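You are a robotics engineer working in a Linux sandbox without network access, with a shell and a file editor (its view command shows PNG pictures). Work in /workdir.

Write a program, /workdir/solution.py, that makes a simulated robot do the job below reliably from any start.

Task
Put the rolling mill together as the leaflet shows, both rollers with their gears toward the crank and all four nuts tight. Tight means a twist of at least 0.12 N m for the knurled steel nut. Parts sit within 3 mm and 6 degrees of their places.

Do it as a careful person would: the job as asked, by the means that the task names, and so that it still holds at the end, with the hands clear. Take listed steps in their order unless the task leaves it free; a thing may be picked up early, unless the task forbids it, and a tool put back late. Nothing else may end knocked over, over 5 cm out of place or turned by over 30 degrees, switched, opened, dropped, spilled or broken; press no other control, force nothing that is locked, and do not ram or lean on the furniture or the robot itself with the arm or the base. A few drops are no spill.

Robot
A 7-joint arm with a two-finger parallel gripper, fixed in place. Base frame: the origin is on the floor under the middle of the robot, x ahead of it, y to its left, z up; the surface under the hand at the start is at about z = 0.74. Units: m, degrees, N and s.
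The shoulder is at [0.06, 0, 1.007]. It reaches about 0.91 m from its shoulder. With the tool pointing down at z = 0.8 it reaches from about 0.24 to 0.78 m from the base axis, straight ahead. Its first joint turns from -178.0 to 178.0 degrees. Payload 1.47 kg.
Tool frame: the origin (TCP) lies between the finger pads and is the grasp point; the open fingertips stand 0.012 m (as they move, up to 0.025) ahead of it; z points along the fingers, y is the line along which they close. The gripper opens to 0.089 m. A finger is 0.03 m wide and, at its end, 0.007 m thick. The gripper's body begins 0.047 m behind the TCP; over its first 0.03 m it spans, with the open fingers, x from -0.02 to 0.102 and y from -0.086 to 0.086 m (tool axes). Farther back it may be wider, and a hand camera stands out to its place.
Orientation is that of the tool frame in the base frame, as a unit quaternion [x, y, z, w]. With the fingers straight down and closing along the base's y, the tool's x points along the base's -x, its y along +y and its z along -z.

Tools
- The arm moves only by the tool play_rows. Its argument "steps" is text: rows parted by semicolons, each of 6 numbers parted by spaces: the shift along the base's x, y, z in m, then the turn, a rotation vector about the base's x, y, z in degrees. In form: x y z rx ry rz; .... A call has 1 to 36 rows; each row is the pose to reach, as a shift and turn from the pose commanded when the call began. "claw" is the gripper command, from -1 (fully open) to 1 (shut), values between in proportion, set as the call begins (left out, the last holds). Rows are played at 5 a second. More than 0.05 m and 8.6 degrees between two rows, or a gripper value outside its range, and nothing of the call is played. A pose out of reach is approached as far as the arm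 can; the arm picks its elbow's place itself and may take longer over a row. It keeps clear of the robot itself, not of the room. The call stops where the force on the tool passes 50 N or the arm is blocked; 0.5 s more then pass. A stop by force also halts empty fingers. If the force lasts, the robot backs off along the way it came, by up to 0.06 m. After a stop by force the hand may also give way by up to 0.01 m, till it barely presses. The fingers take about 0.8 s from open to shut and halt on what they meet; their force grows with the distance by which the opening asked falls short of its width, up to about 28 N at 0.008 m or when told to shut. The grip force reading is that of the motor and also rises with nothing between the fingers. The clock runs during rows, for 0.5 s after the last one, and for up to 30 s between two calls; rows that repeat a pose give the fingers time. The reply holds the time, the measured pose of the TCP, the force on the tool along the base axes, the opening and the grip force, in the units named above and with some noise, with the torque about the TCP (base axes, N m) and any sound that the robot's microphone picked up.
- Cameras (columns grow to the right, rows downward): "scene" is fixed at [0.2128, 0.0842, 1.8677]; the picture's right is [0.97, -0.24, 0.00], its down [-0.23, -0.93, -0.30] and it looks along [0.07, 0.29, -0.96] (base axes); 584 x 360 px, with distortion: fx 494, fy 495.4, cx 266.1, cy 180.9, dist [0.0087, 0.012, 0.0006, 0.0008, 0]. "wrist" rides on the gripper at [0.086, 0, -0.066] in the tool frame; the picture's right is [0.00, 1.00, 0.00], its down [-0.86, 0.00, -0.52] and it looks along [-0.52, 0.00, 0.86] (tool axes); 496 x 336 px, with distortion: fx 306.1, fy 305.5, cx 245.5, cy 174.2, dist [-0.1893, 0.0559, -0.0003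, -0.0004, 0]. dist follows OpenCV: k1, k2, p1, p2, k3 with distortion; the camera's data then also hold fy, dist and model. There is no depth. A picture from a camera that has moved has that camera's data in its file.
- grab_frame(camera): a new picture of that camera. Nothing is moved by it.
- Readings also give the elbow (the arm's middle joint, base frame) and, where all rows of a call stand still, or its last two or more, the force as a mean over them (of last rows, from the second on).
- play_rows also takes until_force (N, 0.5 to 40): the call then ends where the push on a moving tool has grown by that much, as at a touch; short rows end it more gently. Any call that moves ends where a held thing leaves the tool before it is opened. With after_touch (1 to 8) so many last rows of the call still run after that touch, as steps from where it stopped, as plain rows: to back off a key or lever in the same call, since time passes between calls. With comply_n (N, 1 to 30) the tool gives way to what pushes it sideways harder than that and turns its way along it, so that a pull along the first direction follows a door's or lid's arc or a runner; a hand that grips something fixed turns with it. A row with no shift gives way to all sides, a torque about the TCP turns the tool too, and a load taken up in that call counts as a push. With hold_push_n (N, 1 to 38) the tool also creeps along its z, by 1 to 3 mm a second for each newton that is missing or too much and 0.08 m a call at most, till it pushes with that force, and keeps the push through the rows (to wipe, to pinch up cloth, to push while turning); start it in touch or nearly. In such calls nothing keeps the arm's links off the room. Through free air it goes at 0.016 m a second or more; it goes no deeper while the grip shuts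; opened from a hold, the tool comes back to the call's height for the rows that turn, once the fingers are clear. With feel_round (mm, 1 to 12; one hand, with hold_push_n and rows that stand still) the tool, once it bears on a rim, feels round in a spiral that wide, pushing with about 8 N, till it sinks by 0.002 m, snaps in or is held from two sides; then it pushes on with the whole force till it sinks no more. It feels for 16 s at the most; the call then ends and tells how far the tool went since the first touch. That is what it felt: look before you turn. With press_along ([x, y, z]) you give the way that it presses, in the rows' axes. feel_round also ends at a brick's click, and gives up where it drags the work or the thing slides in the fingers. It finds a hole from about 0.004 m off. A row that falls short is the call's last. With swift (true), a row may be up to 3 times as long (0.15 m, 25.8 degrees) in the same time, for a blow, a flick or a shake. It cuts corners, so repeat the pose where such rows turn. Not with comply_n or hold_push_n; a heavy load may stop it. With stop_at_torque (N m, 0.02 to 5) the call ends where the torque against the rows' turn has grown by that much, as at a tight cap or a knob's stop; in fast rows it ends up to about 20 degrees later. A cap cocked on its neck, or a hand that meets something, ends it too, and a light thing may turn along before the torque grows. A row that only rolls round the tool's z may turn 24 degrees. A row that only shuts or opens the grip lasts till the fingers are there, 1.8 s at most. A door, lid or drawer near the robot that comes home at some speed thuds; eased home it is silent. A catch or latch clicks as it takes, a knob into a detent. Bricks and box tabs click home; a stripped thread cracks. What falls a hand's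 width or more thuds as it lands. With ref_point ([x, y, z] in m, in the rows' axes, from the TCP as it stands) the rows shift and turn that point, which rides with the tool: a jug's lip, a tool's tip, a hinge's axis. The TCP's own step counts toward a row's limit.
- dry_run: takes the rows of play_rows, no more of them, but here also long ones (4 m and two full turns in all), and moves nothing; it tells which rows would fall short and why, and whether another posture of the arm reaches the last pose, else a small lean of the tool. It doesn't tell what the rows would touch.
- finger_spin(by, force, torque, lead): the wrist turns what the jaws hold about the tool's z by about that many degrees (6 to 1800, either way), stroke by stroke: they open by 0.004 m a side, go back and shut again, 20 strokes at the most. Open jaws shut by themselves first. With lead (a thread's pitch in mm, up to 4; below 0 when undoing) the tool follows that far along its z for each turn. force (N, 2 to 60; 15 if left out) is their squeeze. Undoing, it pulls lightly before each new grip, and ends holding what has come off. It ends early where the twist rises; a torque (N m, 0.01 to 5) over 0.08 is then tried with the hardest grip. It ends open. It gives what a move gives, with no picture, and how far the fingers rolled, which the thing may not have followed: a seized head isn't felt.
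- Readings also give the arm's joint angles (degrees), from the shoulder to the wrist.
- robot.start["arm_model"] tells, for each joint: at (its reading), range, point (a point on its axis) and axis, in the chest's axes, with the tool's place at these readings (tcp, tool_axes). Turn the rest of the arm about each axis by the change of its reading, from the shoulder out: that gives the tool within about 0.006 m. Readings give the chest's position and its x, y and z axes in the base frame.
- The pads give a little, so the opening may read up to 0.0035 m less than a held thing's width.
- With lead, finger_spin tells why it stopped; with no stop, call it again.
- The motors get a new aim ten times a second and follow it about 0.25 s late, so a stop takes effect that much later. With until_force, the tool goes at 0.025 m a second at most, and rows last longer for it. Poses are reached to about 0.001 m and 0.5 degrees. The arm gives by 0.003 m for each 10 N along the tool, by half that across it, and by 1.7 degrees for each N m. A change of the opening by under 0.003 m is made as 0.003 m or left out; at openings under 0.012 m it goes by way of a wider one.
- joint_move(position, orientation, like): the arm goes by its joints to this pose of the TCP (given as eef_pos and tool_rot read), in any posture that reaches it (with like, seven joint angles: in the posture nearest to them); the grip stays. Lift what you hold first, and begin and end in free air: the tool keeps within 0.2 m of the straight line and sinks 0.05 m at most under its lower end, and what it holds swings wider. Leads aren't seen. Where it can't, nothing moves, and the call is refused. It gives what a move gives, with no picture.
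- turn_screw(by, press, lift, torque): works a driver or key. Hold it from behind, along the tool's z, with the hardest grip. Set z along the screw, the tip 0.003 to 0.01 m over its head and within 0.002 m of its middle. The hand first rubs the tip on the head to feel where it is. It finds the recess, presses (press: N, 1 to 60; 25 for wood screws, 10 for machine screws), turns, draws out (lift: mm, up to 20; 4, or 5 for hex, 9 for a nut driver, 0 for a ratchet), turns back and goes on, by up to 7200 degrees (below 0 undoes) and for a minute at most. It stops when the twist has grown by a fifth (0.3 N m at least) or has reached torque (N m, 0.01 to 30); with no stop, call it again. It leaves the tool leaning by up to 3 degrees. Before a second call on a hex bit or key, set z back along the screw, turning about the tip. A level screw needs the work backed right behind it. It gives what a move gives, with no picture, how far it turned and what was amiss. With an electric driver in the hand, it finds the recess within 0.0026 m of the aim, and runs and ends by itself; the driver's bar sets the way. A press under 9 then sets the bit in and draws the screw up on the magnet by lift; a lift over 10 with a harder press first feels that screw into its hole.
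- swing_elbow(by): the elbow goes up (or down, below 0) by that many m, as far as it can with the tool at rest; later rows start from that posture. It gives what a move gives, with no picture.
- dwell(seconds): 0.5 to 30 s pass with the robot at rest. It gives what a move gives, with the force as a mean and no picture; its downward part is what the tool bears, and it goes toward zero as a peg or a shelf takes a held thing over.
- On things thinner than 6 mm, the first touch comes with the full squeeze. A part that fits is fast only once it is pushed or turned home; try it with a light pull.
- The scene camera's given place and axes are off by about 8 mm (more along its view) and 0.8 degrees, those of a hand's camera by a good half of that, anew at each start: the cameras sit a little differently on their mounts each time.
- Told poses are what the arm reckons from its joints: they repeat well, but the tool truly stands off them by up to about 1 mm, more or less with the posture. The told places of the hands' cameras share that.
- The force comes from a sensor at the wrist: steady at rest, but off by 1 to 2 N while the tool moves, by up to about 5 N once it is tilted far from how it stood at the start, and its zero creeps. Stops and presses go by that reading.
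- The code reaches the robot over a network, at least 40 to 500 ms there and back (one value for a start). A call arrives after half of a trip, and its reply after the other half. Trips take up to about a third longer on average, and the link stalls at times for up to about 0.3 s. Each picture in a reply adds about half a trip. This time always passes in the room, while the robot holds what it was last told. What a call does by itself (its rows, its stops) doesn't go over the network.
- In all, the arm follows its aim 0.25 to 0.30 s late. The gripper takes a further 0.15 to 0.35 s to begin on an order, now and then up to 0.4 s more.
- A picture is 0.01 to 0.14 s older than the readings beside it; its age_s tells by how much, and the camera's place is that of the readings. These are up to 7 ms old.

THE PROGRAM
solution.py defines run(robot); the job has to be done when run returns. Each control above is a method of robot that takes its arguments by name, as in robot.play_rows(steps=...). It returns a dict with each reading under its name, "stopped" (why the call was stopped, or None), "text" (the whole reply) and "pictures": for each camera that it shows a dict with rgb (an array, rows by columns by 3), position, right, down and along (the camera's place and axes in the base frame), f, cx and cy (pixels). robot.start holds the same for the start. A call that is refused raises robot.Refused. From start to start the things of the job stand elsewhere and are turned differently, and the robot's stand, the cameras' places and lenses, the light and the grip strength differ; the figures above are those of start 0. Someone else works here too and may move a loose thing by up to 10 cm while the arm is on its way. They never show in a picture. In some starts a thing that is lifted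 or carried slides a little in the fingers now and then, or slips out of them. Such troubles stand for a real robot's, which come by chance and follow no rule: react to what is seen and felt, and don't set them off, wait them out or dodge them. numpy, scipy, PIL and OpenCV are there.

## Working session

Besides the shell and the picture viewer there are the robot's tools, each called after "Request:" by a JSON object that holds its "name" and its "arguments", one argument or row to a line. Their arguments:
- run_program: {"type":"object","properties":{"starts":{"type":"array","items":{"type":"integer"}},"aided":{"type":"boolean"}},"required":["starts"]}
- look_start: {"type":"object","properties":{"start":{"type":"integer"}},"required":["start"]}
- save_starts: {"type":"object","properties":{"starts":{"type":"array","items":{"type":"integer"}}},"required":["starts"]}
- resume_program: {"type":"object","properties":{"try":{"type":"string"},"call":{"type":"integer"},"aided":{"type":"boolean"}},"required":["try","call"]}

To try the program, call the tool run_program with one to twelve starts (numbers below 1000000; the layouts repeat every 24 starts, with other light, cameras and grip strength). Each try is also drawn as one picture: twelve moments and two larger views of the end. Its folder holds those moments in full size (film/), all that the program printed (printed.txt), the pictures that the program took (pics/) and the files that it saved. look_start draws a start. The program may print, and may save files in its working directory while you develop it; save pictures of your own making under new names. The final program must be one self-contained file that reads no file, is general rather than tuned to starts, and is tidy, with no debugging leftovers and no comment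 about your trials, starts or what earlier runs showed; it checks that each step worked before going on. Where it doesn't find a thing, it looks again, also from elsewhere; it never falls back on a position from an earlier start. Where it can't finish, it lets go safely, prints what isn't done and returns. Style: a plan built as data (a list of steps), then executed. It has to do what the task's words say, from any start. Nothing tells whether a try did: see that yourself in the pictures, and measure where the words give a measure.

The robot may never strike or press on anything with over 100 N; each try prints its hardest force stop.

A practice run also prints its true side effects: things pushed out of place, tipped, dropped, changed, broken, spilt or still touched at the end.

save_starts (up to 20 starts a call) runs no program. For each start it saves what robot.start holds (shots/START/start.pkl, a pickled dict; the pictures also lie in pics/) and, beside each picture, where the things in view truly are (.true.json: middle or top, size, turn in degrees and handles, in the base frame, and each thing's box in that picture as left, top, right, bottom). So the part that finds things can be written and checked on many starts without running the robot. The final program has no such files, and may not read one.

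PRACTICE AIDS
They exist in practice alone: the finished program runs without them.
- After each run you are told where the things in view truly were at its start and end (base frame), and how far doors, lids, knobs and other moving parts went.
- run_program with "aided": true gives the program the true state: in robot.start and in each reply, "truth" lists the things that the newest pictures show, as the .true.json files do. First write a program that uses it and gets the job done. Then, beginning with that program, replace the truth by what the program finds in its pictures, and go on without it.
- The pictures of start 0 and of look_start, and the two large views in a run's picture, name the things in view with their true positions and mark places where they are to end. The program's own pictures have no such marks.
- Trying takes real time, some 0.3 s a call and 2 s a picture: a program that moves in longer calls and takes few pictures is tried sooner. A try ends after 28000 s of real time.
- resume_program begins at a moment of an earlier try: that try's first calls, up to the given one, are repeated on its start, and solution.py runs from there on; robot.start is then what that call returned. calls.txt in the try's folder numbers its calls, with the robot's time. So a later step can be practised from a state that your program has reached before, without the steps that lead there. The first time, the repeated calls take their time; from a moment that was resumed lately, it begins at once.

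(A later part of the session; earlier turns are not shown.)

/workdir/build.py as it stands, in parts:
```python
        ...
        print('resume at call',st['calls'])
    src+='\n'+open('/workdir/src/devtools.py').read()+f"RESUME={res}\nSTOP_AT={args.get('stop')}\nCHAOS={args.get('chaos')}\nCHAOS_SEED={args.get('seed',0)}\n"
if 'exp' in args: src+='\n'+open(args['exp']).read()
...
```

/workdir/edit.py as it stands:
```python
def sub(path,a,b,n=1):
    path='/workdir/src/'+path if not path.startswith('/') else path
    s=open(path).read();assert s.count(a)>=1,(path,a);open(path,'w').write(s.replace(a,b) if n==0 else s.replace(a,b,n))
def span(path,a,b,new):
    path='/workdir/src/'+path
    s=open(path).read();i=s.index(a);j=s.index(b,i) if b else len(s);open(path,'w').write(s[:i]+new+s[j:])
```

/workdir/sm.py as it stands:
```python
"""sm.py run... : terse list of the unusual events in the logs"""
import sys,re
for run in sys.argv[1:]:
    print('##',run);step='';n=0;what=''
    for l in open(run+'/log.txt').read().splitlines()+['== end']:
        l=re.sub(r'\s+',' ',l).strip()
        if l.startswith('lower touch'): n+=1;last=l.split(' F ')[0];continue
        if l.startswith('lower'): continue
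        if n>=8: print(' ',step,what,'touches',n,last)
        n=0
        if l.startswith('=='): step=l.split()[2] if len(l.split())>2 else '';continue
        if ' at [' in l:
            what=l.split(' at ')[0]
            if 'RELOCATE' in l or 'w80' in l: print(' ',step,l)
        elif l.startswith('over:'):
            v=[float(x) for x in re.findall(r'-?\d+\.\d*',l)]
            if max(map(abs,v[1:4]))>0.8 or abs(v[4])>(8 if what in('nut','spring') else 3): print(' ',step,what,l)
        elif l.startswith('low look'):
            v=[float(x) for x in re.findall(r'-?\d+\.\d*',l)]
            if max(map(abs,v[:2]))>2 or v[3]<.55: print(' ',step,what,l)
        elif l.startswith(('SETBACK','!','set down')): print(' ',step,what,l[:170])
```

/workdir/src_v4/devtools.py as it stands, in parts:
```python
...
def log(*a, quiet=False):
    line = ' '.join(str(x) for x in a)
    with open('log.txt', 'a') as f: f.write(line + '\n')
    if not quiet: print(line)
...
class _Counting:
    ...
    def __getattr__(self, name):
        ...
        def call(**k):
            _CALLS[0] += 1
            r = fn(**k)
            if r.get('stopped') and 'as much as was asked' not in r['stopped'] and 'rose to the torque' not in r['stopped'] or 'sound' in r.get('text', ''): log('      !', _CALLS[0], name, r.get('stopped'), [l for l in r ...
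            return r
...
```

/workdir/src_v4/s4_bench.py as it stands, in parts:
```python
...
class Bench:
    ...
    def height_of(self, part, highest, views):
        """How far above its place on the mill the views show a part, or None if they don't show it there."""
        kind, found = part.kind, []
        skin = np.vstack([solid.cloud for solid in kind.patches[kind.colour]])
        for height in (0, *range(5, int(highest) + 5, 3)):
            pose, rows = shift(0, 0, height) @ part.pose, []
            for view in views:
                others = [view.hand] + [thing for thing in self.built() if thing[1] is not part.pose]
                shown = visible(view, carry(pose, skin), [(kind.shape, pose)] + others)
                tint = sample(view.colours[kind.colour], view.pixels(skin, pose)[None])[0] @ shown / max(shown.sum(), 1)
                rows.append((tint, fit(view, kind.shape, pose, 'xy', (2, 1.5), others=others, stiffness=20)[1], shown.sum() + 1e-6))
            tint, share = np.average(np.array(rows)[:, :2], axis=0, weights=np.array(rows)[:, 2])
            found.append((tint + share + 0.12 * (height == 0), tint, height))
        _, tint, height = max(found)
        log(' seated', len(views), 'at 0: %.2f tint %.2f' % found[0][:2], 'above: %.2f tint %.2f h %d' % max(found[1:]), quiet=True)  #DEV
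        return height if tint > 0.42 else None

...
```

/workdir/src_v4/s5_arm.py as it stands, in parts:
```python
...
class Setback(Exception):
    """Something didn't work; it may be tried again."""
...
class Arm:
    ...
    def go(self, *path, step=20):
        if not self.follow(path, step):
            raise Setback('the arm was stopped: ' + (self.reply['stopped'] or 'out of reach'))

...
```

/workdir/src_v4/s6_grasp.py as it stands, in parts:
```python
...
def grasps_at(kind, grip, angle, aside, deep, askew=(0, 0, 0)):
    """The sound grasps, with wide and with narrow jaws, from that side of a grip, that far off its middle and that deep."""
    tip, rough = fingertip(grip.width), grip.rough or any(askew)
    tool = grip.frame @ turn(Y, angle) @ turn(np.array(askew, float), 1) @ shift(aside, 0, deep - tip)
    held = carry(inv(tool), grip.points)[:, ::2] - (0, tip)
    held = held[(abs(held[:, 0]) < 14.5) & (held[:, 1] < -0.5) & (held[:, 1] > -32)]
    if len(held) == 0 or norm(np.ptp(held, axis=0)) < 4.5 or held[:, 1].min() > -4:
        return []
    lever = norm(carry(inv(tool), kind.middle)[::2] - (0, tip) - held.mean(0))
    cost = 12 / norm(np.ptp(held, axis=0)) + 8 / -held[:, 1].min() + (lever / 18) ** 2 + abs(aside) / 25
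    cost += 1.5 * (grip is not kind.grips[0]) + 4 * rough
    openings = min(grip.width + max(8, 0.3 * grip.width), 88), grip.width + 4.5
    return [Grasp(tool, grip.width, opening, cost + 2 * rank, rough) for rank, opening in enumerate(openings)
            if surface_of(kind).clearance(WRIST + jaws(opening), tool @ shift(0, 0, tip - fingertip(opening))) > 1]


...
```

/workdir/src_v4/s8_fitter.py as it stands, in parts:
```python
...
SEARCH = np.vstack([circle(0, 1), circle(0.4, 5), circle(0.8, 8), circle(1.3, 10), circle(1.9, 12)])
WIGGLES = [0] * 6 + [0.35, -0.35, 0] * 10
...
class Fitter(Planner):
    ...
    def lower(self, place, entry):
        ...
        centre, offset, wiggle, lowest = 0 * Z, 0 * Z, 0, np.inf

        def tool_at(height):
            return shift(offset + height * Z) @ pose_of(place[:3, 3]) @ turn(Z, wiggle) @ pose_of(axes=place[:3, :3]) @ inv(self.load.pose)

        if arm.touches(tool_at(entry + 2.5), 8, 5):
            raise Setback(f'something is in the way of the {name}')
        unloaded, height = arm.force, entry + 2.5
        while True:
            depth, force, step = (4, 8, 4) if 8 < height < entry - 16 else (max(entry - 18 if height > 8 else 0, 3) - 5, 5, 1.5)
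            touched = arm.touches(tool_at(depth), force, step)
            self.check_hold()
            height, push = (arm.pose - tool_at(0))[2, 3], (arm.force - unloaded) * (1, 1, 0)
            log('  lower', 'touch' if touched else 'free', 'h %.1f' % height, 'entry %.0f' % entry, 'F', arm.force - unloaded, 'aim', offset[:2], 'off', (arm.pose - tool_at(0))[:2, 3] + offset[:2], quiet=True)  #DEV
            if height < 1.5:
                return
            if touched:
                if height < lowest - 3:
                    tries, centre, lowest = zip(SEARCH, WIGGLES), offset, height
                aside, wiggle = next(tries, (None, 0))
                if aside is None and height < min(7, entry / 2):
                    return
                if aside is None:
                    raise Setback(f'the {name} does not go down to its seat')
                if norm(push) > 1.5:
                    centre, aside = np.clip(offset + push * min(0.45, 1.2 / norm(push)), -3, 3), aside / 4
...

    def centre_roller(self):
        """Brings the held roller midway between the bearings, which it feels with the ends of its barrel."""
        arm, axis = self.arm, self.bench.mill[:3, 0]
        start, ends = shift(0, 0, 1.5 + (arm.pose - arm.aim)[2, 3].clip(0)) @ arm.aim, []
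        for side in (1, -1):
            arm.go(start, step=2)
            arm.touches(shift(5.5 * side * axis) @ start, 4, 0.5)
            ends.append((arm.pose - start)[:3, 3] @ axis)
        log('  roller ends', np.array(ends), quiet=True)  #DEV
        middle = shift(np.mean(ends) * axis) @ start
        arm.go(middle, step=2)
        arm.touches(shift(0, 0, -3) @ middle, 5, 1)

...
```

View /workdir/v/a.png

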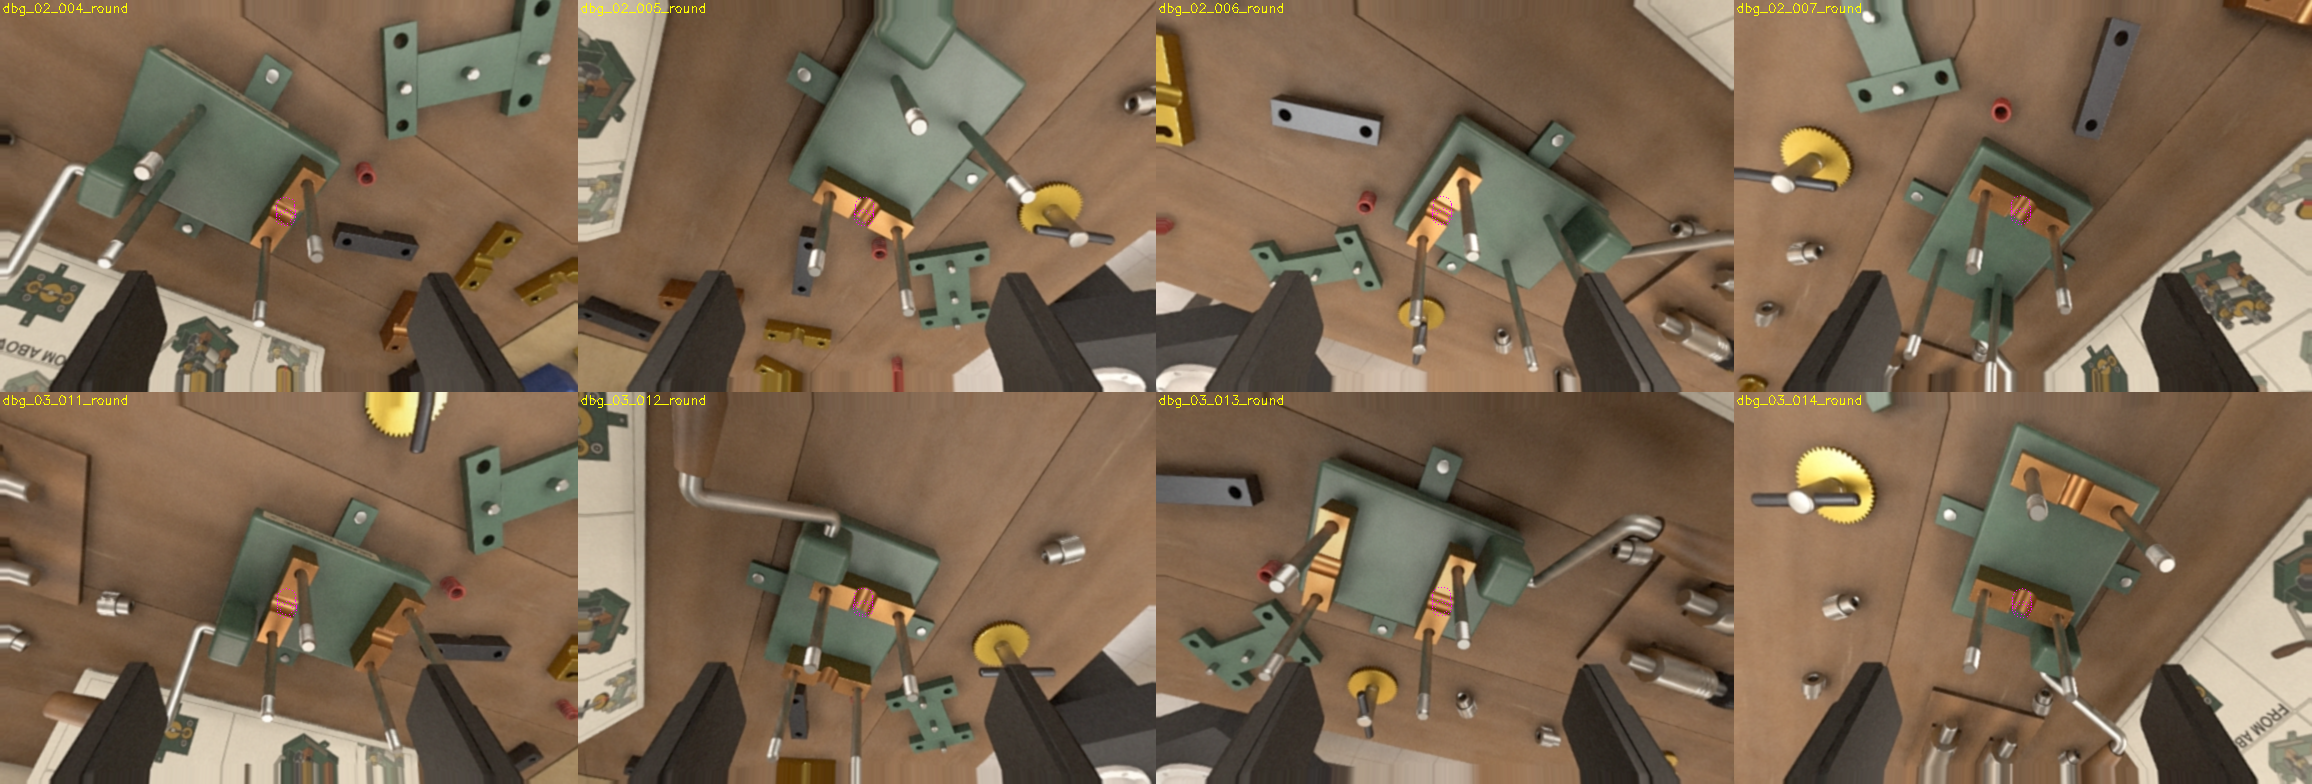

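```bash
cd /workdir && python - <<'EOF'
from edit import *
sub('s4_bench.py',"""            found.append((tint + share + 0.12 * (height == 0), tint, height))
        _, tint, height = max(found)
""","""            found.append((tint + share + 0.12 * (height == 0), height))
        merit, height = max(found)
""")
sub('s4_bench.py',"""'at 0: %.2f tint %.2f' % found[0][:2], 'above: %.2f tint %.2f h %d' % max(found[1:])""","""'at 0: %.2f' % found[0][0], 'above: %.2f h %d' % max(found[1:])""")
sub('s4_bench.py',"return height if tint > 0.42 else None","return height if merit > 0.92 else None")
sub('s8_fitter.py',"        while True:\n","        for _ in range(3 * len(SEARCH)):\n")
span('s8_fitter.py',"            if touched:\n","    def centre_roller",'''            if touched or height > depth + 3:
                if height < lowest - 3:
                    tries, centre, lowest = zip(SEARCH, WIGGLES), offset, height
                aside, wiggle = next(tries, (None, 0))
                if aside is None:
                    break
                if norm(push) > 1.5:
                    centre, aside = np.clip(offset + push * min(0.45, 1.2 / norm(push)), -3, 3), aside / 4
                offset, height = centre + aside, height + 2
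                arm.go(tool_at(height))
        if height > min(7, entry / 2):
            raise Setback(f'the {name} does not go down to its seat')

''')
sub('s6_grasp.py',"cost += 1.5 * (grip is not kind.grips[0]) + 4 * rough","cost += 1.5 * (grip is not kind.grips[0]) + 1.5 * (grip.width > 60) + 4 * rough")
sub('devtools.py',"            _CALLS[0] += 1\n","            _CALLS[0] += 1\n            if _CALLS[0] > 4500 or time.time() - _T0 > 2700: log('WATCHDOG', _CALLS[0], time.time() - _T0); raise SystemExit\n")
EOF
sed -n 183,222p src/s8_fitter.py; python build.py
```

```text
    def lower(self, place, entry):
        """Lets the load down to a place, over a guide that it meets `entry` mm higher, feeling its way.

        Where it catches, it is tried a little aside: the way that the guide pushes it, or else all round.
        """
        arm, name = self.arm, self.load.kind.name
        centre, offset, wiggle, lowest = 0 * Z, 0 * Z, 0, np.inf

        def tool_at(height):
            return shift(offset + height * Z) @ pose_of(place[:3, 3]) @ turn(Z, wiggle) @ pose_of(axes=place[:3, :3]) @ inv(self.load.pose)

        if arm.touches(tool_at(entry + 2.5), 8, 5):
            raise Setback(f'something is in the way of the {name}')
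        unloaded, height = arm.force, entry + 2.5
        for _ in range(3 * len(SEARCH)):
            depth, force, step = (4, 8, 4) if 8 < height < entry - 16 else (max(entry - 18 if height > 8 else 0, 3) - 5, 5, 1.5)
            touched = arm.touches(tool_at(depth), force, step)
            self.check_hold()
            height, push = (arm.pose - tool_at(0))[2, 3], (arm.force - unloaded) * (1, 1, 0)
            log('  lower', 'touch' if touched else 'free', 'h %.1f' % height, 'entry %.0f' % entry, 'F', arm.force - unloaded, 'aim', offset[:2], 'off', (arm.pose - tool_at(0))[:2, 3] + offset[:2], quiet=True)  #DEV
            if height < 1.5:
                return
            if touched or height > depth + 3:
                if height < lowest - 3:
                    tries, centre, lowest = zip(SEARCH, WIGGLES), offset, height
                aside, wiggle = next(tries, (None, 0))
                if aside is None:
                    break
                if norm(push) > 1.5:
                    centre, aside = np.clip(offset + push * min(0.45, 1.2 / norm(push)), -3, 3), aside / 4
                offset, height = centre + aside, height + 2
                arm.go(tool_at(height))
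        if height > min(7, entry / 2):
            raise Setback(f'the {name} does not go down to its seat')

    def centre_roller(self):
        """Brings the held roller midway between the bearings, which it feels with the ends of its barrel."""
        arm, axis = self.arm, self.bench.mill[:3, 0]
        start, ends = shift(0, 0, 1.5 + (arm.pose - arm.aim)[2, 3].clip(0)) @ arm.aim, []
        for side in (1, -1):
1740 lines
```

Request:
{"name": "run_program", "arguments": {
  "starts": [7,9,10,25]
}}

```text
start 7: the program ran to its end; ended at 2882 s after 1211 calls; force stops 0; side effects: none; picture: runs/019_start7/film.png
truly, at the start (base frame, m): tall bronze bearing middle [0.517, -0.327, 0.753], turned -115.0 degrees; low brass bearing middle [0.489, -0.159, 0.748], turned -147.0 degrees; dark bearing cap middle [0.634, -0.313, 0.749], turned 40.0 degrees; tall bronze bearing middle [0.455, -0.407, 0.753], turned -88.0 degrees; low brass bearing middle [0.44, -0.238, 0.748], turned -118.0 degrees; dark bearing cap middle [0.391, -0.347, 0.749], turned -26.0 degrees; steel roller middle [0.06, -0.661, 0.765], turned -47.0 degrees; steel roller middle [0.113, -0.713, 0.765], turned -47.0 degrees; red spring middle [0.536, -0.248, 0.75], turned -1.0 degrees; red spring middle [0.412, -0.118, 0.75], turned 165.0 degrees; red spring middle [0.314, -0.349, 0.75], turned -9.0 degrees; red spring middle [0.332, -0.146, 0.75], turned -7.0 degrees; green top bridge middle [0.249, -0.271, 0.752], turned -91.0 degrees; small brass gear middle [-0.05, -0.747, 0.752], turned -43.0 degrees; small brass gear middle [-0.14, -0.648, 0.752], turned 39.0 degrees; large gear with handle middle [0.15, -0.355, 0.766], turned -23.0 degrees
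truly, at the end (base frame, m): tall bronze bearing middle [0.249, -0.483, 0.778], turned -135.0 degrees; low brass bearing middle [0.249, -0.483, 0.819], turned -135.0 degrees; dark bearing cap middle [0.249, -0.482, 0.836], turned 45.0 degrees; tall bronze bearing middle [0.313, -0.418, 0.778], turned -135.0 degrees; low brass bearing middle [0.314, -0.419, 0.819], turned -135.0 degrees; dark bearing cap middle [0.313, -0.419, 0.836], turned -135.0 degrees; steel roller middle [0.278, -0.454, 0.791], turned 134.0 degrees; steel roller middle [0.278, -0.454, 0.827], turned 127.0 degrees; red spring middle [0.228, -0.461, 0.801], turned 135.0 degrees; red spring middle [0.292, -0.398, 0.801], turned -37.0 degrees; green top bridge middle [0.281, -0.451, 0.857], turned -136.0 degrees; small brass gear middle [0.313, -0.419, 0.869], turned 16.0 degrees; small brass gear middle [0.249, -0.483, 0.869], turned 84.0 degrees; large gear with handle middle [0.281, -0.451, 0.883], turned -135.0 degrees; knurled steel nut middle [0.27, -0.503, 0.871], turned 121.0 degrees; knurled steel nut middle [0.334, -0.44, 0.871], turned -11.0 degrees
spot_mill 0.814240574836731
spot_mill 0.8576326370239258
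mill [ 279.63 -450.82  739.41   -0.     -0.   -135.08] share 0.89 views 8 mount [-1.15 -1.66  3.75 -0.21  0.35 -0.58]
mill [ 279.63 -450.88  739.27   -0.     -0.   -135.12] share 0.88 views 10 mount [-0.88 -1.48  3.68 -0.18  0.28 -0.56]
parts [2, 1, 1, 2, 2, 2, 2, 4, 4]
Trying to fit a tall bearing: the jaws did not get the tall bearing.
The rolling mill is together.

start 9: the program ran to its end; ended at 3004 s after 1417 calls; force stops 0; side effects: none; picture: runs/019_start9/film.png
truly, at the start (base frame, m): tall bronze bearing middle [0.086, 0.445, 0.753], turned -33.0 degrees; low brass bearing middle [0.355, 0.626, 0.748], turned 46.0 degrees; dark bearing cap middle [0.144, 0.346, 0.749], turned 46.0 degrees; tall bronze bearing middle [0.133, 0.551, 0.753], turned 84.0 degrees; low brass bearing middle [0.34, 0.524, 0.748], turned 0.0 degrees; dark bearing cap middle [0.251, 0.567, 0.749], turned 24.0 degrees; steel roller middle [0.696, 0.096, 0.765], turned 43.0 degrees; steel roller middle [0.749, 0.148, 0.765], turned 43.0 degrees; red spring middle [0.443, 0.518, 0.75], turned 158.0 degrees; red spring middle [0.52, 0.399, 0.75], turned 12.0 degrees; red spring middle [0.194, 0.278, 0.75], turned -45.0 degrees; red spring middle [0.412, 0.208, 0.75], turned 77.0 degrees; green top bridge middle [0.261, 0.362, 0.752], turned -66.0 degrees; small brass gear middle [0.743, -0.034, 0.752], turned -40.0 degrees; small brass gear middle [0.642, 0.017, 0.752], turned 4.0 degrees; large gear with handle middle [0.382, 0.268, 0.766], turned 39.0 degrees
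truly, at the end (base frame, m): tall bronze bearing middle [0.518, 0.285, 0.778], turned -45.0 degrees; low brass bearing middle [0.518, 0.284, 0.819], turned 135.0 degrees; dark bearing cap middle [0.454, 0.349, 0.836], turned -45.0 degrees; tall bronze bearing middle [0.454, 0.349, 0.778], turned 135.0 degrees; low brass bearing middle [0.454, 0.349, 0.819], turned -45.0 degrees; dark bearing cap middle [0.518, 0.285, 0.836], turned -45.0 degrees; steel roller middle [0.49, 0.313, 0.791], turned -136.0 degrees; steel roller middle [0.49, 0.313, 0.827], turned -139.0 degrees; red spring middle [0.496, 0.264, 0.801], turned -63.0 degrees; green top bridge middle [0.487, 0.316, 0.857], turned 135.0 degrees; small brass gear middle [0.519, 0.284, 0.869], turned -9.0 degrees; small brass gear middle [0.455, 0.348, 0.869], turned 48.0 degrees; large gear with handle middle [0.487, 0.316, 0.883], turned 133.0 degrees; knurled steel nut middle [0.433, 0.327, 0.871], turned 150.0 degrees; knurled steel nut middle [0.496, 0.263, 0.871], turned -61.0 degrees; knurled steel nut middle [0.539, 0.306, 0.871], turned -120.0 degrees
spot_mill 0.8494157195091248
spot_mill 0.8380433320999146
mill [486.28 316.69 738.59   0.     0.   -44.8 ] share 0.91 views 8 mount [-4.55 -1.66  4.05  0.25 -0.07  0.13]
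mill [486.31 316.73 738.16   0.     0.   -45.04] share 0.88 views 10 mount [-3.75 -2.01  4.06  0.2  -0.25  0.33]
parts [2, 1, 1, 2, 2, 2, 2, 4, 4]
Trying to fit a spring: the jaws did not get the spring.
The rolling mill is together.

start 10: the program ran to its end; ended at 3209 s after 1231 calls; force stops 0; side effects: none; picture: runs/019_start10/film.png
truly, at the start (base frame, m): tall bronze bearing middle [0.209, 0.384, 0.753], turned -122.0 degrees; low brass bearing middle [0.33, 0.582, 0.748], turned -76.0 degrees; dark bearing cap middle [0.325, 0.4, 0.749], turned -126.0 degrees; tall bronze bearing middle [0.498, 0.567, 0.753], turned 89.0 degrees; low brass bearing middle [0.222, 0.593, 0.748], turned -43.0 degrees; dark bearing cap middle [0.181, 0.745, 0.749], turned 176.0 degrees; steel roller middle [0.696, 0.237, 0.765], turned 43.0 degrees; steel roller middle [0.749, 0.289, 0.765], turned 43.0 degrees; red spring middle [0.206, 0.457, 0.75], turned -157.0 degrees; red spring middle [0.095, 0.551, 0.75], turned -26.0 degrees; red spring middle [0.368, 0.508, 0.75], turned 129.0 degrees; red spring middle [0.438, 0.518, 0.75], turned 85.0 degrees; green top bridge middle [0.457, 0.194, 0.752], turned 135.0 degrees; small brass gear middle [0.612, 0.41, 0.752], turned 135.0 degrees; small brass gear middle [0.493, 0.301, 0.752], turned 114.0 degrees; large gear with handle middle [0.387, 0.444, 0.766], turned 54.0 degrees
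truly, at the end (base frame, m): tall bronze bearing middle [0.518, 0.426, 0.778], turned 135.0 degrees; low brass bearing middle [0.454, 0.49, 0.819], turned -45.0 degrees; dark bearing cap middle [0.455, 0.49, 0.836], turned 135.0 degrees; tall bronze bearing middle [0.454, 0.49, 0.778], turned -45.0 degrees; low brass bearing middle [0.518, 0.426, 0.819], turned -45.0 degrees; dark bearing cap middle [0.518, 0.426, 0.836], turned 135.0 degrees; steel roller middle [0.49, 0.455, 0.791], turned -136.0 degrees; steel roller middle [0.49, 0.454, 0.827], turned -135.0 degrees; red spring middle [0.496, 0.405, 0.801], turned -60.0 degrees; green top bridge middle [0.486, 0.458, 0.857], turned -45.0 degrees; small brass gear middle [0.455, 0.49, 0.869], turned 89.0 degrees; small brass gear middle [0.518, 0.426, 0.869], turned 129.0 degrees; large gear with handle middle [0.486, 0.458, 0.883], turned 134.0 degrees; knurled steel nut middle [0.475, 0.511, 0.871], turned -43.0 degrees; knurled steel nut middle [0.496, 0.405, 0.871], turned -74.0 degrees; knurled steel nut middle [0.539, 0.447, 0.871], turned 135.0 degrees
spot_mill 0.8331277370452881
spot_mill 0.8391660451889038
mill [486.1  458.   740.01   0.     0.   -44.85] share 0.83 views 8 mount [-1.93  4.   -4.9  -0.41 -0.31 -0.35]
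mill [485.98 458.14 739.88   0.     0.   -45.02] share 0.76 views 10 mount [-1.6   3.99 -5.42 -0.42 -0.37 -0.19]
parts [2, 1, 1, 2, 2, 3, 2, 4, 4]
Trying to fit a tall bearing: the jaws did not get the tall bearing.
The rolling mill is together.

start 25: the program ran to its end; ended at 5424 s after 2634 calls; force stops 0; side effects: ml nut is still touched; picture: runs/019_start25/film.png
truly, at the start (base frame, m): tall bronze bearing middle [0.126, 0.39, 0.753], turned 24.0 degrees; low brass bearing middle [0.304, 0.303, 0.748], turned -53.0 degrees; dark bearing cap middle [0.088, 0.501, 0.749], turned 2.0 degrees; tall bronze bearing middle [0.419, 0.479, 0.753], turned 37.0 degrees; low brass bearing middle [0.505, 0.495, 0.748], turned -140.0 degrees; dark bearing cap middle [0.189, 0.441, 0.749], turned -177.0 degrees; steel roller middle [0.696, 0.096, 0.765], turned 43.0 degrees; steel roller middle [0.749, 0.148, 0.765], turned 43.0 degrees; red spring middle [0.384, 0.353, 0.75], turned 39.0 degrees; red spring middle [0.302, 0.377, 0.75], turned 140.0 degrees; red spring middle [0.437, 0.389, 0.75], turned 102.0 degrees; red spring middle [0.221, 0.31, 0.75], turned -44.0 degrees; green top bridge middle [0.385, 0.162, 0.752], turned -132.0 degrees; small brass gear middle [0.627, 0.339, 0.752], turned -64.0 degrees; small brass gear middle [0.511, 0.195, 0.752], turned 172.0 degrees; large gear with handle middle [0.52, 0.047, 0.766], turned -180.0 degrees
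truly, at the end (base frame, m): tall bronze bearing middle [0.518, 0.284, 0.778], turned -45.0 degrees; tall bronze bearing middle [0.454, 0.349, 0.778], turned -45.0 degrees; steel roller middle [0.489, 0.313, 0.827], turned -144.0 degrees; steel roller middle [0.489, 0.313, 0.791], turned -136.0 degrees; green top bridge middle [0.485, 0.317, 0.857], turned 135.0 degrees; small brass gear middle [0.627, 0.339, 0.752], turned -64.0 degrees; small brass gear middle [0.511, 0.195, 0.752], turned 172.0 degrees; large gear with handle middle [0.52, 0.047, 0.766], turned -180.0 degrees; knurled steel nut middle [0.475, 0.369, 0.871], turned 75.0 degrees; knurled steel nut middle [0.433, 0.327, 0.871], turned 145.0 degrees; knurled steel nut middle [0.539, 0.306, 0.871], turned -136.0 degrees; knurled steel nut middle [0.093, 0.469, 0.753], turned 46.0 degrees; white gift box middle [0.047, 0.62, 0.759], turned -42.0 degrees; yellow gift box middle [0.106, 0.679, 0.759], turned -44.0 degrees; blue gift box middle [0.164, 0.738, 0.759], turned -46.0 degrees; red tape gun middle [-0.013, 0.728, 0.769], turned 47.0 degrees
spot_mill 0.5
spot_mill 0.7362977862358093
spot_mill 0.8522890210151672
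mill [484.96 317.17 739.75   0.     0.   -44.84] share 0.84 views 8 mount [ 0.57 -2.53 -6.02 -0.36  0.36  0.01]
mill [484.93 317.18 739.67   0.     0.   -44.95] share 0.83 views 10 mount [ 0.92 -2.33 -6.21 -0.32  0.27  0.1 ]
parts [2, 1, 1, 2, 2, 2, 2, 4, 4]
Trying to fit a tall bearing: the jaws did not get the tall bearing.
Trying to fit a bearing cap: the arm was stopped: the held thing left the tool; the commanded pose is now the measured one.
Trying to screw on a nut: the arm was stopped: stopped in row 9: the held thing left the tool; the commanded pose is now the measured one.
Trying to screw on a nut: there is no nut that the hand can bring to its place.
Trying to screw on a nut: there is no nut that the hand can bring to its place.
Trying to screw on a nut: there is no nut that the hand can bring to its place.
Trying to screw on a nut: there is no nut that the hand can bring to its place.
Trying to screw on a nut: there is no nut that the hand can bring to its place.
WATCHDOG 2635 2700.4744901657104
```

```bash
cd /workdir && python sm.py runs/019_start7 runs/019_start9 runs/019_start10 runs/019_start25 | cut -c1-200; grep -h "== step" runs/019_start10/log.txt | awk '{print $3,$(NF-4),$(NF-2),$NF}' | tr '\n' ';'
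```

```text
## runs/019_start7
  2 tall bearing touches 21 lower touch h 64.7 entry 79
  3 tall bearing SETBACK the jaws did not get the tall bearing
  15 nut over: w 20.5 slid [ 0.75 -0. 0.92] turn 4.0
  16 nut at [181. 81. 11.] tilt 90 RELOCATE(90) w25/33 lean 15/0
  16 nut set down h 1.0
  16 nut over: w 20.5 slid [0.89 0. 0.82] turn 1.9
  17 nut at [272. 162. 11.] tilt 90 RELOCATE(90) w25/33 lean 15/0
  17 nut set down h 0.7
  18 nut over: w 20.5 slid [ 0.68 -0. 0.85] turn 4.0
## runs/019_start9
  5 spring SETBACK the jaws did not get the spring
  8 spring touches 24 lower touch h 62.0 entry 77
  10 low bearing touches 13 lower touch h 1.0 entry 60
  15 nut at [123. 55. 11.] tilt 90 RELOCATE(90) w31/40 lean 15/8
  15 nut set down h 0.7
  15 nut at [ 10. -232. 11.] tilt 90 RELOCATE(90) w21/29 lean 15/15
  15 nut set down h -0.3
  19 small gear over: w 17.6 slid [-0.11 -0. 0.03] turn -3.2
  21 large gear touches 37 lower touch h 2.5 entry 12
## runs/019_start10
  2 tall bearing at [-68. 86. 13.] tilt 0 direct w80/88 lean 0/0
  3 tall bearing SETBACK the jaws did not get the tall bearing
  16 nut low look [ 2.58 -0.12 0. ] score 0.48
  19 small gear touches 42 lower touch h 4.9 entry 26
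## runs/019_start25
  2 tall bearing SETBACK the jaws did not get the tall bearing
  5 spring touches 13 lower touch h 62.5 entry 77
  8 spring touches 12 lower touch h 62.3 entry 77
  9 low bearing touches 37 lower touch h 4.1 entry 60
  13 bearing cap ! 728 joint_move the held thing left the tool; the commanded pose is now the measured one []
  13 bearing cap SETBACK the arm was stopped: the held thing left the tool; the commanded pose is now the measured one
  16 nut at [137. 142. 11.] tilt 90 RELOCATE(90) w21/29 lean 6/6
  16 nut set down h -0.3
  17 nut ! 1066 play_rows stopped in row 9: the held thing left the tool; the commanded pose is now the measured one []
  17 nut SETBACK the arm was stopped: stopped in row 9: the held thing left the tool; the commanded pose is now the measured one
  17 nut touches 16 lower touch h 1.4 entry 5
  18 nut at [ 455. -199. 13.] tilt 180 RELOCATE(180) w21/29 lean 2/2
  18 nut set down h 3.2
  18 nut at [-387. -169. 13.] tilt 180 RELOCATE(180) w21/29 lean 4/4
  18 nut set down h -0.0
  18 nut at [-386. -170. 13.] tilt 180 RELOCATE(180) w21/29 lean 6/6
  18 nut set down h 0.2
  18 nut at [-386. -170. 13.] tilt 180 RELOCATE(180) w21/29 lean 5/5
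  18 nut set down h 0.3
  18 nut at [-385. -170. 13.] tilt 180 RELOCATE(180) w21/29 lean 5/5
  18 nut set down h 0.2
  18 nut at [-386. -170. 13.] tilt 180 RELOCATE(180) w21/29 lean 6/6
  18 nut set down h 0.1
  18 nut at [-386. -170. 13.] tilt 180 RELOCATE(180) w21/29 lean 2/2
  18 nut set down h 0.1
  18 nut SETBACK there is no nut that the hand can bring to its place
  18 nut at [-385. -170. 13.] tilt 180 RELOCATE(180) w21/29 lean 5/5
  18 nut set down h 0.1
  18 nut at [-386. -170. 13.] tilt 180 RELOCATE(180) w21/29 lean 4/4
  18 nut set down h -0.3
  18 nut at [-386. -169. 13.] tilt 180 RELOCATE(180) w21/29 lean 5/5
  18 nut set down h 0.2
  18 nut at [-386. -170. 13.] tilt 180 RELOCATE(180) w21/29 lean 7/7
  18 nut set down h -0.1
  18 nut at [-386. -170. 13.] tilt 180 RELOCATE(180) w21/29 lean 5/5
  18 nut set down h 0.7
  18 nut at [-387. -169. 13.] tilt 180 RELOCATE(180) w21/29 lean 5/5
  18 nut set down h -0.3
  18 nut at [-386. -170. 13.] tilt 180 RELOCATE(180) w21/29 lean 3/3
  18 nut set down h 0.2
  18 nut SETBACK there is no nut that the hand can bring to its place
  18 nut at [-387. -170. 13.] tilt 180 RELOCATE(180) w21/29 lean 4/4
  18 nut set down h 0.4
  18 nut at [-386. -170. 13.] tilt 180 RELOCATE(180) w21/29 lean 1/1
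  18 nut set down h 0.5
  18 nut at [-386. -169. 13.] tilt 180 RELOCATE(180) w21/29 lean 8/8
  18 nut set down h 0.2
  18 nut at [-387. -170. 13.] tilt 180 RELOCATE(180) w21/29 lean 15/15
  18 nut set down h 0.6
  18 nut at [-386. -170. 13.] tilt 180 RELOCATE(180) w21/29 lean 3/3
  18 nut set down h -0.4
  18 nut at [-386. -170. 13.] tilt 180 RELOCATE(180) w21/29 lean 10/10
  18 nut set down h 0.3
  18 nut at [-386. -170. 13.] tilt 180 RELOCATE(180) w21/29 lean 8/8
  18 nut set down h 0.8
  18 nut SETBACK there is no nut that the hand can bring to its place
  18 nut at [-387. -171. 13.] tilt 180 RELOCATE(180) w21/29 lean 17/17
  18 nut set down h 0.5
  18 nut at [-386. -170. 13.] tilt 180 RELOCATE(180) w21/29 lean 3/3
  18 nut set down h 0.9
  18 nut at [-386. -169. 13.] tilt 180 RELOCATE(180) w21/29 lean 3/3
  18 nut set down h 0.5
  18 nut at [-386. -169. 13.] tilt 180 RELOCATE(180) w21/29 lean 3/3
  18 nut set down h -0.1
  18 nut at [-386. -170. 13.] tilt 180 RELOCATE(180) w21/29 lean 1/1
  18 nut set down h 0.3
  18 nut at [-386. -169. 13.] tilt 180 RELOCATE(180) w21/29 lean 5/5
  18 nut set down h 0.3
  18 nut at [-385. -169. 13.] tilt 180 RELOCATE(180) w21/29 lean 5/5
  18 nut low look [ 0.48 -0.22 0. ] score 0.54
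  18 nut set down h -0.3
  18 nut SETBACK there is no nut that the hand can bring to its place
  18 nut at [-386. -170. 13.] tilt 180 RELOCATE(180) w21/29 lean 2/2
  18 nut set down h -0.2
  18 nut at [-384. -169. 13.] tilt 180 RELOCATE(180) w21/29 lean 5/5
  18 nut set down h 0.5
  18 nut at [-386. -170. 13.] tilt 180 RELOCATE(180) w21/29 lean 1/1
  18 nut low look [ 1.1 -0.14 0. ] score 0.51
  18 nut set down h -0.3
  18 nut at [-386. -170. 13.] tilt 180 RELOCATE(180) w21/29 lean 7/7
  18 nut set down h 0.5
  18 nut at [-386. -169. 13.] tilt 180 RELOCATE(180) w21/29 lean 2/2
  18 nut set down h 0.4
  18 nut at [-387. -170. 13.] tilt 180 RELOCATE(180) w21/29 lean 8/8
  18 nut set down h 0.2
  18 nut at [-385. -169. 13.] tilt 180 RELOCATE(180) w21/29 lean 1/1
  18 nut set down h 0.4
  18 nut SETBACK there is no nut that the hand can bring to its place
  18 nut at [-385. -170. 13.] tilt 180 RELOCATE(180) w21/29 lean 2/2
  18 nut set down h 0.0
  18 nut at [-386. -168. 13.] tilt 180 RELOCATE(180) w21/29 lean 8/8
  18 nut set down h 0.2
  18 nut at [-386. -169. 13.] tilt 180 RELOCATE(180) w21/29 lean 6/6
  18 nut set down h 0.7
0 0 0.0 0;1 30 38.3 14;2 63 83.6 137;3 114 216.3 186;4 194 368.3 250;5 240 455.0 283;6 286 541.4 316;7 330 630.8 359;8 372 710.5 389;9 416 794.8 424;10 460 876.9 458;11 503 955.3 489;12 549 1039.3 523;13 592 1122.4 559;14 634 1197.8 589;15 687 1293.6 626;16 770 1761.0 781;17 850 2196.4 933;18 929 2497.4 1058;19 1013 2846.3 1198;20 1151 3057.0 1396;21 1192 3128.8 1421;
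```

```bash
cd /workdir && for s in 7 9 10 25; do echo $s; grep -E "seated" runs/019_start$s/log.txt | awk '{printf "%s/%s(%s,%s) ", $5,$7,$9,$2}'; echo; grep -E "roller ends|rests|REFUSED" runs/019_start$s/log.txt | tr '\n' ';'; echo; done; grep -E "feel nut|spin" runs/019_start10/log.txt | cut -c1-110
```

```text
7
1.46/0.93(5,4) 1.43/0.91(5,4) 1.41/0.89(17,4) 1.54/1.12(5,4) 1.56/1.15(5,4) 1.59/1.18(5,4) 1.54/1.22(5,4) 1.71/1.25(5,4) 1.76/1.24(5,4) 1.37/0.92(17,4) 1.73/1.44(5,4) 1.81/1.52(5,4) 1.66/1.14(5,4) 1.52/0.79(5,4) 1.29/0.84(5,4) 1.48/0.84(5,4) 1.35/0.90(5,4) 1.45/0.80(5,4) 1.30/0.81(5,4) 1.39/0.76(5,4) 1.20/0.81(5,4) 1.59/1.17(5,4) 1.77/1.20(8,4) 1.54/1.31(5,4) 
 rests ['1.37', '0.73', '1.02'] 5;  roller ends [ 2.2  -3.25];  roller ends [ 1.97 -2.97];  REFUSED swing [ -77.6  -33.2   -3.1  155.8   34.5   59.4 -103.4] [ -77.6  -36.5   -3.1  156.2   34.6   62.1 -103.6];
9
1.44/0.87(26,4) 1.41/0.86(26,4) 1.57/0.97(8,4) 1.51/1.09(5,4) 1.66/1.16(5,4) 1.57/1.22(5,4) 1.53/1.10(5,4) 1.73/1.21(5,4) 1.73/1.29(5,4) 1.46/0.96(8,4) 1.71/1.48(5,4) 1.84/1.51(5,4) 1.67/1.15(5,4) 1.38/0.77(5,4) 1.31/0.78(5,4) 1.45/0.82(5,4) 1.38/0.89(5,4) 1.37/0.71(5,4) 1.25/0.80(5,4) 1.37/0.79(5,4) 1.33/0.83(5,4) 1.59/1.23(5,4) 1.52/1.24(5,4) 1.49/1.27(5,4) 
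  roller ends [ 2.62 -2.69]; rests ['1.41', '0.62'] 5; rests ['1.38', '0.74'] 5; rests ['1.38', '0.72'] 5; rests ['1.39', '0.63'] 5;  roller ends [ 3.6  -1.84];
10
1.38/0.87(5,4) 1.37/0.84(26,4) 1.41/0.97(5,4) 1.44/0.97(5,4) 1.43/0.98(5,4) 1.38/1.04(5,4) 1.56/1.13(5,4) 1.60/1.25(5,4) 1.64/1.14(5,4) 1.31/1.00(5,4) 1.70/1.40(5,4) 1.76/1.47(5,4) 1.58/1.14(5,4) 1.68/0.99(5,4) 1.53/1.04(5,4) 1.67/1.07(5,4) 1.57/1.11(5,4) 1.55/0.88(5,4) 1.34/0.96(5,4) 1.47/0.84(8,4) 1.44/0.89(11,4) 1.43/1.13(5,4) 1.45/1.13(5,4) 1.45/1.27(5,4) 
 rests ['1.29', '0.67', '1.00'] 5;  roller ends [ 3.06 -2.39];  roller ends [ 2.91 -2.6 ];
25
1.43/0.83(26,4) 1.40/0.83(5,4) 1.41/0.86(5,4) 1.47/1.01(5,4) 1.52/1.13(5,4) 1.58/1.13(5,4) 1.51/1.07(5,4) 1.67/1.22(5,4) 1.71/1.15(5,4) 1.31/0.86(20,4) 1.71/1.41(5,4) 1.80/1.48(5,4) 1.59/1.13(5,4) 1.56/0.83(5,4) 1.40/0.91(5,4) 1.60/0.88(5,4) 1.42/0.98(5,4) 1.46/0.82(5,4) 1.33/0.88(5,4) 
 rests ['1.29', '0.67', '1.02'] 5; rests ['1.27', '0.65', '0.98'] 5;  roller ends [ 3.12 -2.05];  roller ends [ 3.27 -2.17]; rests ['1.40', '0.87', '1.20'] 5; rests ['1.04', '0.59', '0.66'] 5; rests ['0.69', '0.83', '1.08'] 5; rests ['0.66', '0.88', '1.09'] 5; rests ['0.68', '0.88', '1.11'] 5; rests ['0.65', '0.88', '1.08'] 5; rests ['0.66', '0.93', '1.12'] 5; rests ['0.65', '0.87', '1.12'] 5; rests ['0.61', '0.86', '1.10'] 5; rests ['0.65', '0.90', '1.09'] 5; rests ['0.63', '0.86', '1.09'] 5; rests ['0.67', '0.85', '1.09'] 5; rests ['0.65', '0.85', '1.12'] 5; rests ['0.64', '0.83', '1.10'] 5; rests ['0.69', '0.85', '1.06'] 5; rests ['0.66', '0.86', '1.10'] 5; rests ['0.66', '0.88', '1.13'] 5; rests ['0.66', '0.89', '1.11'] 5; rests ['0.65', '0.94', '1.11'] 5; rests ['0.61', '0.88', '1.12'] 5; rests ['0.62', '0.88', '1.07'] 5; rests ['0.69', '0.82', '1.07'] 5; rests ['0.66', '0.91',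 '1.05'] 5; rests ['0.65', '0.85', '1.10'] 5; rests ['0.59', '0.90', '1.07'] 5; rests ['0.70', '0.86', '1.14'] 5; rests ['0.57', '0.85', '1.11'] 5; rests ['0.65', '0.87', '1.05'] 5; rests ['0.70', '0.88', '1.09'] 5; rests ['0.61', '0.87', '1.07'] 5; rests ['0.65', '0.82', '1.12'] 5; rests ['0.66', '0.86', '1.09'] 5; rests ['0.66', '0.85', '1.10'] 5; rests ['0.65', '0.91', '1.13'] 5; rests ['0.67', '0.82', '1.10'] 5; rests ['0.65', '0.88', '1.08'] 5; rests ['0.68', '0.90', '1.10'] 5; rests ['0.66', '0.89', '1.09'] 5; rests ['0.69', '0.89', '1.10'] 5; rests ['0.61', '0.84', '1.08'] 5;
  feel nut 90 push 0.0 moved 0.50 off 0.36 w 20.7
  feel nut 0 push -0.8 moved -0.06 off 0.07 w 20.7
  spin 1070.0 dz -1.7 w 31.6 strokes: 7
  spin 1070.0 dz -3.8 w 31.6 strokes: 7
  spin 651.0 dz -4.8 w 31.6 strokes: 8
  spin 970.0 dz -5.9 w 32.0 strokes: 6
  spin 260.0 dz -6.2 w 32.0 stopped: the twist at the wrist rose to the torque asked for
  feel nut 90 push 0.2 moved 0.50 off 0.22 w 20.3
  feel nut 0 push 0.3 moved 0.71 off 0.15 w 20.3
  spin 1070.0 dz -3.0 w 31.6 strokes: 7
  spin 1080.0 dz -4.9 w 31.6 strokes: 7
  spin 545.0 dz -5.0 w 31.6 strokes: 8
  spin 771.0 dz -5.9 w 31.2 strokes: 7
  spin 288.0 dz -5.9 w 32.0 stopped: the twist at the wrist rose to the torque asked for
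  feel nut 90 push 0.3 moved 0.36 off 0.34 w 20.7
  feel nut 0 push 0.0 moved -0.22 off 0.20 w 20.7
  spin 1080.0 dz -2.6 w 31.6 strokes: 7
  spin 880.0 dz -5.2 w 31.6 strokes: 6
  spin 286.0 dz -6.0 w 32.0 stopped: the twist at the wrist rose to the torque asked for
  feel nut 90 push 0.0 moved -0.07 off 0.33 w 20.3
  feel nut 0 push 2.1 moved 0.57 off 0.10 w 20.3
  feel nut 0 push 0.0 moved 0.00 off -0.33 w 20.3
  spin 1080.0 dz -2.5 w 31.6 strokes: 7
  spin 1060.0 dz -5.3 w 31.6 strokes: 7
  spin 638.0 dz -7.0 w 32.0 stopped: the twist at the wrist rose to the torque asked for
```

```bash
cd /workdir && grep -n -A14 "== step 17" runs/019_start25/log.txt | grep -v "travel\|pic" | cut -c1-160; grep -A60 "== step 19" runs/019_start10/log.txt | grep -v "travel\|pic" | cut -c1-130 | head -16; grep -A60 "== step 9" runs/019_start25/log.txt | grep -v "travel\|pic" | cut -c1-130 | head -14;  grep -A60 "== step 21" runs/019_start9/log.txt | grep -v "travel\|pic" | cut -c1-130 | head -12; grep -B12 "did not get" runs/019_start7/log.txt | cut -c1-130 | grep -v travel; grep -h spin runs/019_start7/log.txt runs/019_start9/log.txt | cut -c1-24 | tr '\n' ' '
```

```text
537:== step 17 screw on a nut call 1045 clock 2045.4 real 960
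539-nut at [ 375. -142.   11.] tilt 90 direct w21/29 lean 60/30
541- low look [0.29 0.02 0.  ] score 0.85
543- gripped w 20.3 F [-1.08 -0.53  1.93] in hand [-0.35 -0.29 -0.65] share 0.44
545-      ! 1066 play_rows stopped in row 9: the held thing left the tool; the commanded pose is now the measured one []
546-  SETBACK the arm was stopped: stopped in row 9: the held thing left the tool; the commanded pose is now the measured one
== step 19 fit a small gear call 1013 clock 2846.3 real 1198
small gear at [123.  56.  12.] tilt 0 direct w17/25 lean 15/15
 low look [ 0.43 -0.52  0.  ] score 0.79
 gripped w 17.9 F [-1.26  2.25 -1.4 ] in hand [ 0.1  -0.01 -0.08] share 0.21
 over: w 17.9 slid [0.05 0.   0.04] turn -0.0
 mill seen [0.97 0.25] share 0.71
  lower touch h 11.6 entry 26 F [0.3 1.  0. ] aim [0. 0.] off [0.03 0.86]
  lower touch h 11.5 entry 26 F [-0.2  1.1  1.6] aim [0. 0.] off [0.33 0.96]
  lower touch h 11.4 entry 26 F [0.1 0.7 1.8] aim [0.4 0. ] off [0.23 0.96]
  lower touch h 11.3 entry 26 F [0.2 0.5 1.6] aim [0.12 0.38] off [0.23 0.96]
  lower touch h 11.2 entry 26 F [0.6 0.5 1.6] aim [-0.32  0.24] off [0.13 1.06]
  lower touch h 11.2 entry 26 F [0.4 0.9 1.6] aim [-0.32 -0.24] off [0.23 0.86]
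  lower touch h 11.2 entry 26 F [1.6 3.1 0.8] aim [ 0.12 -0.38] off [0.23 0.86]
  lower touch h 10.4 entry 26 F [ 0.2  1.1 -0.3] aim [0.87 0.69] off [0.46 1.43]
  lower touch h 10.6 entry 26 F [ 0.  -0.2  0.6] aim [1.24 1.25] off [0.7  1.49]
  lower touch h 7.1 entry 26 F [ 0.4  0.9 -0.3] aim [0.67 1.49] off [0.93 1.46]
== step 9 fit a low bearing call 464 clock 796.5 real 428
low bearing at [-112.  140.    8.] tilt 0 direct w20/28 lean 15/15
 low look [ 0.04 -0.1   0.  ] score 0.89
 gripped w 20.0 F [-0.74 -0.25 -0.2 ] in hand [-0.83 -0.29 -0.05] share 0.76
 over: w 20.0 slid [ 0.15 -0.    0.15] turn -0.0
 mill seen [ 0.29 -0.09] share 0.75
  lower free h 36.6 entry 60 F [-0.2  0.  -0.4] aim [0. 0.] off [ 0.06 -0.34]
  lower free h 4.4 entry 60 F [-0.8 -0.5  0.6] aim [0. 0.] off [ 0.46 -0.04]
  lower touch h 4.2 entry 60 F [-0.3 -0.3  1.9] aim [0. 0.] off [ 0.56 -0.04]
  lower touch h 4.0 entry 60 F [ 0.  -0.1  2.1] aim [0. 0.] off [0.46 0.06]
  lower touch h 4.2 entry 60 F [-0.5 -0.3  1.9] aim [0.4 0. ] off [0.76 0.06]
  lower touch h 3.9 entry 60 F [ 0.  -0.1  1.6] aim [0.12 0.38] off [0.36 0.56]
  lower touch h 4.0 entry 60 F [-0.2  0.   1.7] aim [-0.32  0.24] off [0.06 0.26]
  lower touch h 3.9 entry 60 F [0.1 0.2 1.8] aim [-0.32 -0.24] off [-0.24  0.06]
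== step 21 fit the large gear call 1303 clock 2829.3 real 1200
large gear at [ -39. -108.   26.] tilt 0 direct w67/87 lean 15/15
 low look [-0.03 -0.05  0.  ] score 0.72
 gripped w 67.6 F [-0.49  0.59  1.38] in hand [ 0.54 -0.09  0.01] share 0.28
 over: w 67.6 slid [ 0.05 -0.    0.05] turn 0.1
 mill seen [ 0.64 -0.64] share 1.00
  lower touch h 2.3 entry 12 F [-0.4  0.1  0.3] aim [0. 0.] off [-0.3   0.42]
  lower touch h 2.3 entry 12 F [-0.6  0.6  0. ] aim [0. 0.] off [-0.4   0.32]
  lower touch h 2.4 entry 12 F [-0.7  0.3  0.1] aim [0.4 0. ] off [0.   0.42]
  lower touch h 2.3 entry 12 F [-0.4  0.   0. ] aim [0.12 0.38] off [0.   0.22]
  lower touch h 2.4 entry 12 F [-0.2  0.2 -0.1] aim [-0.32  0.24] off [0.   0.32]
  lower touch h 2.4 entry 12 F [-0.4  0.8  0. ] aim [-0.32 -0.24] off [-0.2   0.12]
   pic dbg_02_004_round
   pic dbg_02_005_round
   pic dbg_02_006_round
   pic dbg_02_007_round
 seated 4 at 0: 1.46 above: 0.93 h 5
== step 3 fit a tall bearing call 145 clock 258.9 real 198
tall bearing at [-254.   80.   13.] tilt 0 direct w20/28 lean 0/0
 low look [-0.49  0.22  0.  ] score 0.82
   pic dbg_03_008_low
  SETBACK the jaws did not get the tall bearing
  spin 1060.0 dz -2.2 w    spin 930.0 dz -3.5 w 3   spin 158.0 dz -4.2 w 3   spin 1060.0 dz -2.8 w    spin 930.0 dz -5.6 w 3   spin 131.0 dz -5.2 w 3   spin 1050.0 dz -2.9 w    spin 900.0 dz -6.7 w 3   spin 256.0 dz -7.7 w 3   spin 1060.0 dz -3.3 w    spin 930.0 dz -6.0 w 3   spin 131.0 dz -6.8 w 3   spin 1060.0 dz -2.8 w    spin 900.0 dz -7.3 w 3   spin 182.0 dz -8.2 w 3   spin 1090.0 dz -3.1 w    spin 900.0 dz -6.4 w 3   spin 132.0 dz -7.1 w 3   spin 1060.0 dz -2.5 w    spin 890.0 dz -5.9 w 3   spin 205.0 dz -6.2 w 3   spin 1060.0 dz -2.3 w    spin 890.0 dz -4.6 w 3   spin 231.0 dz -5.5 w 3 
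```

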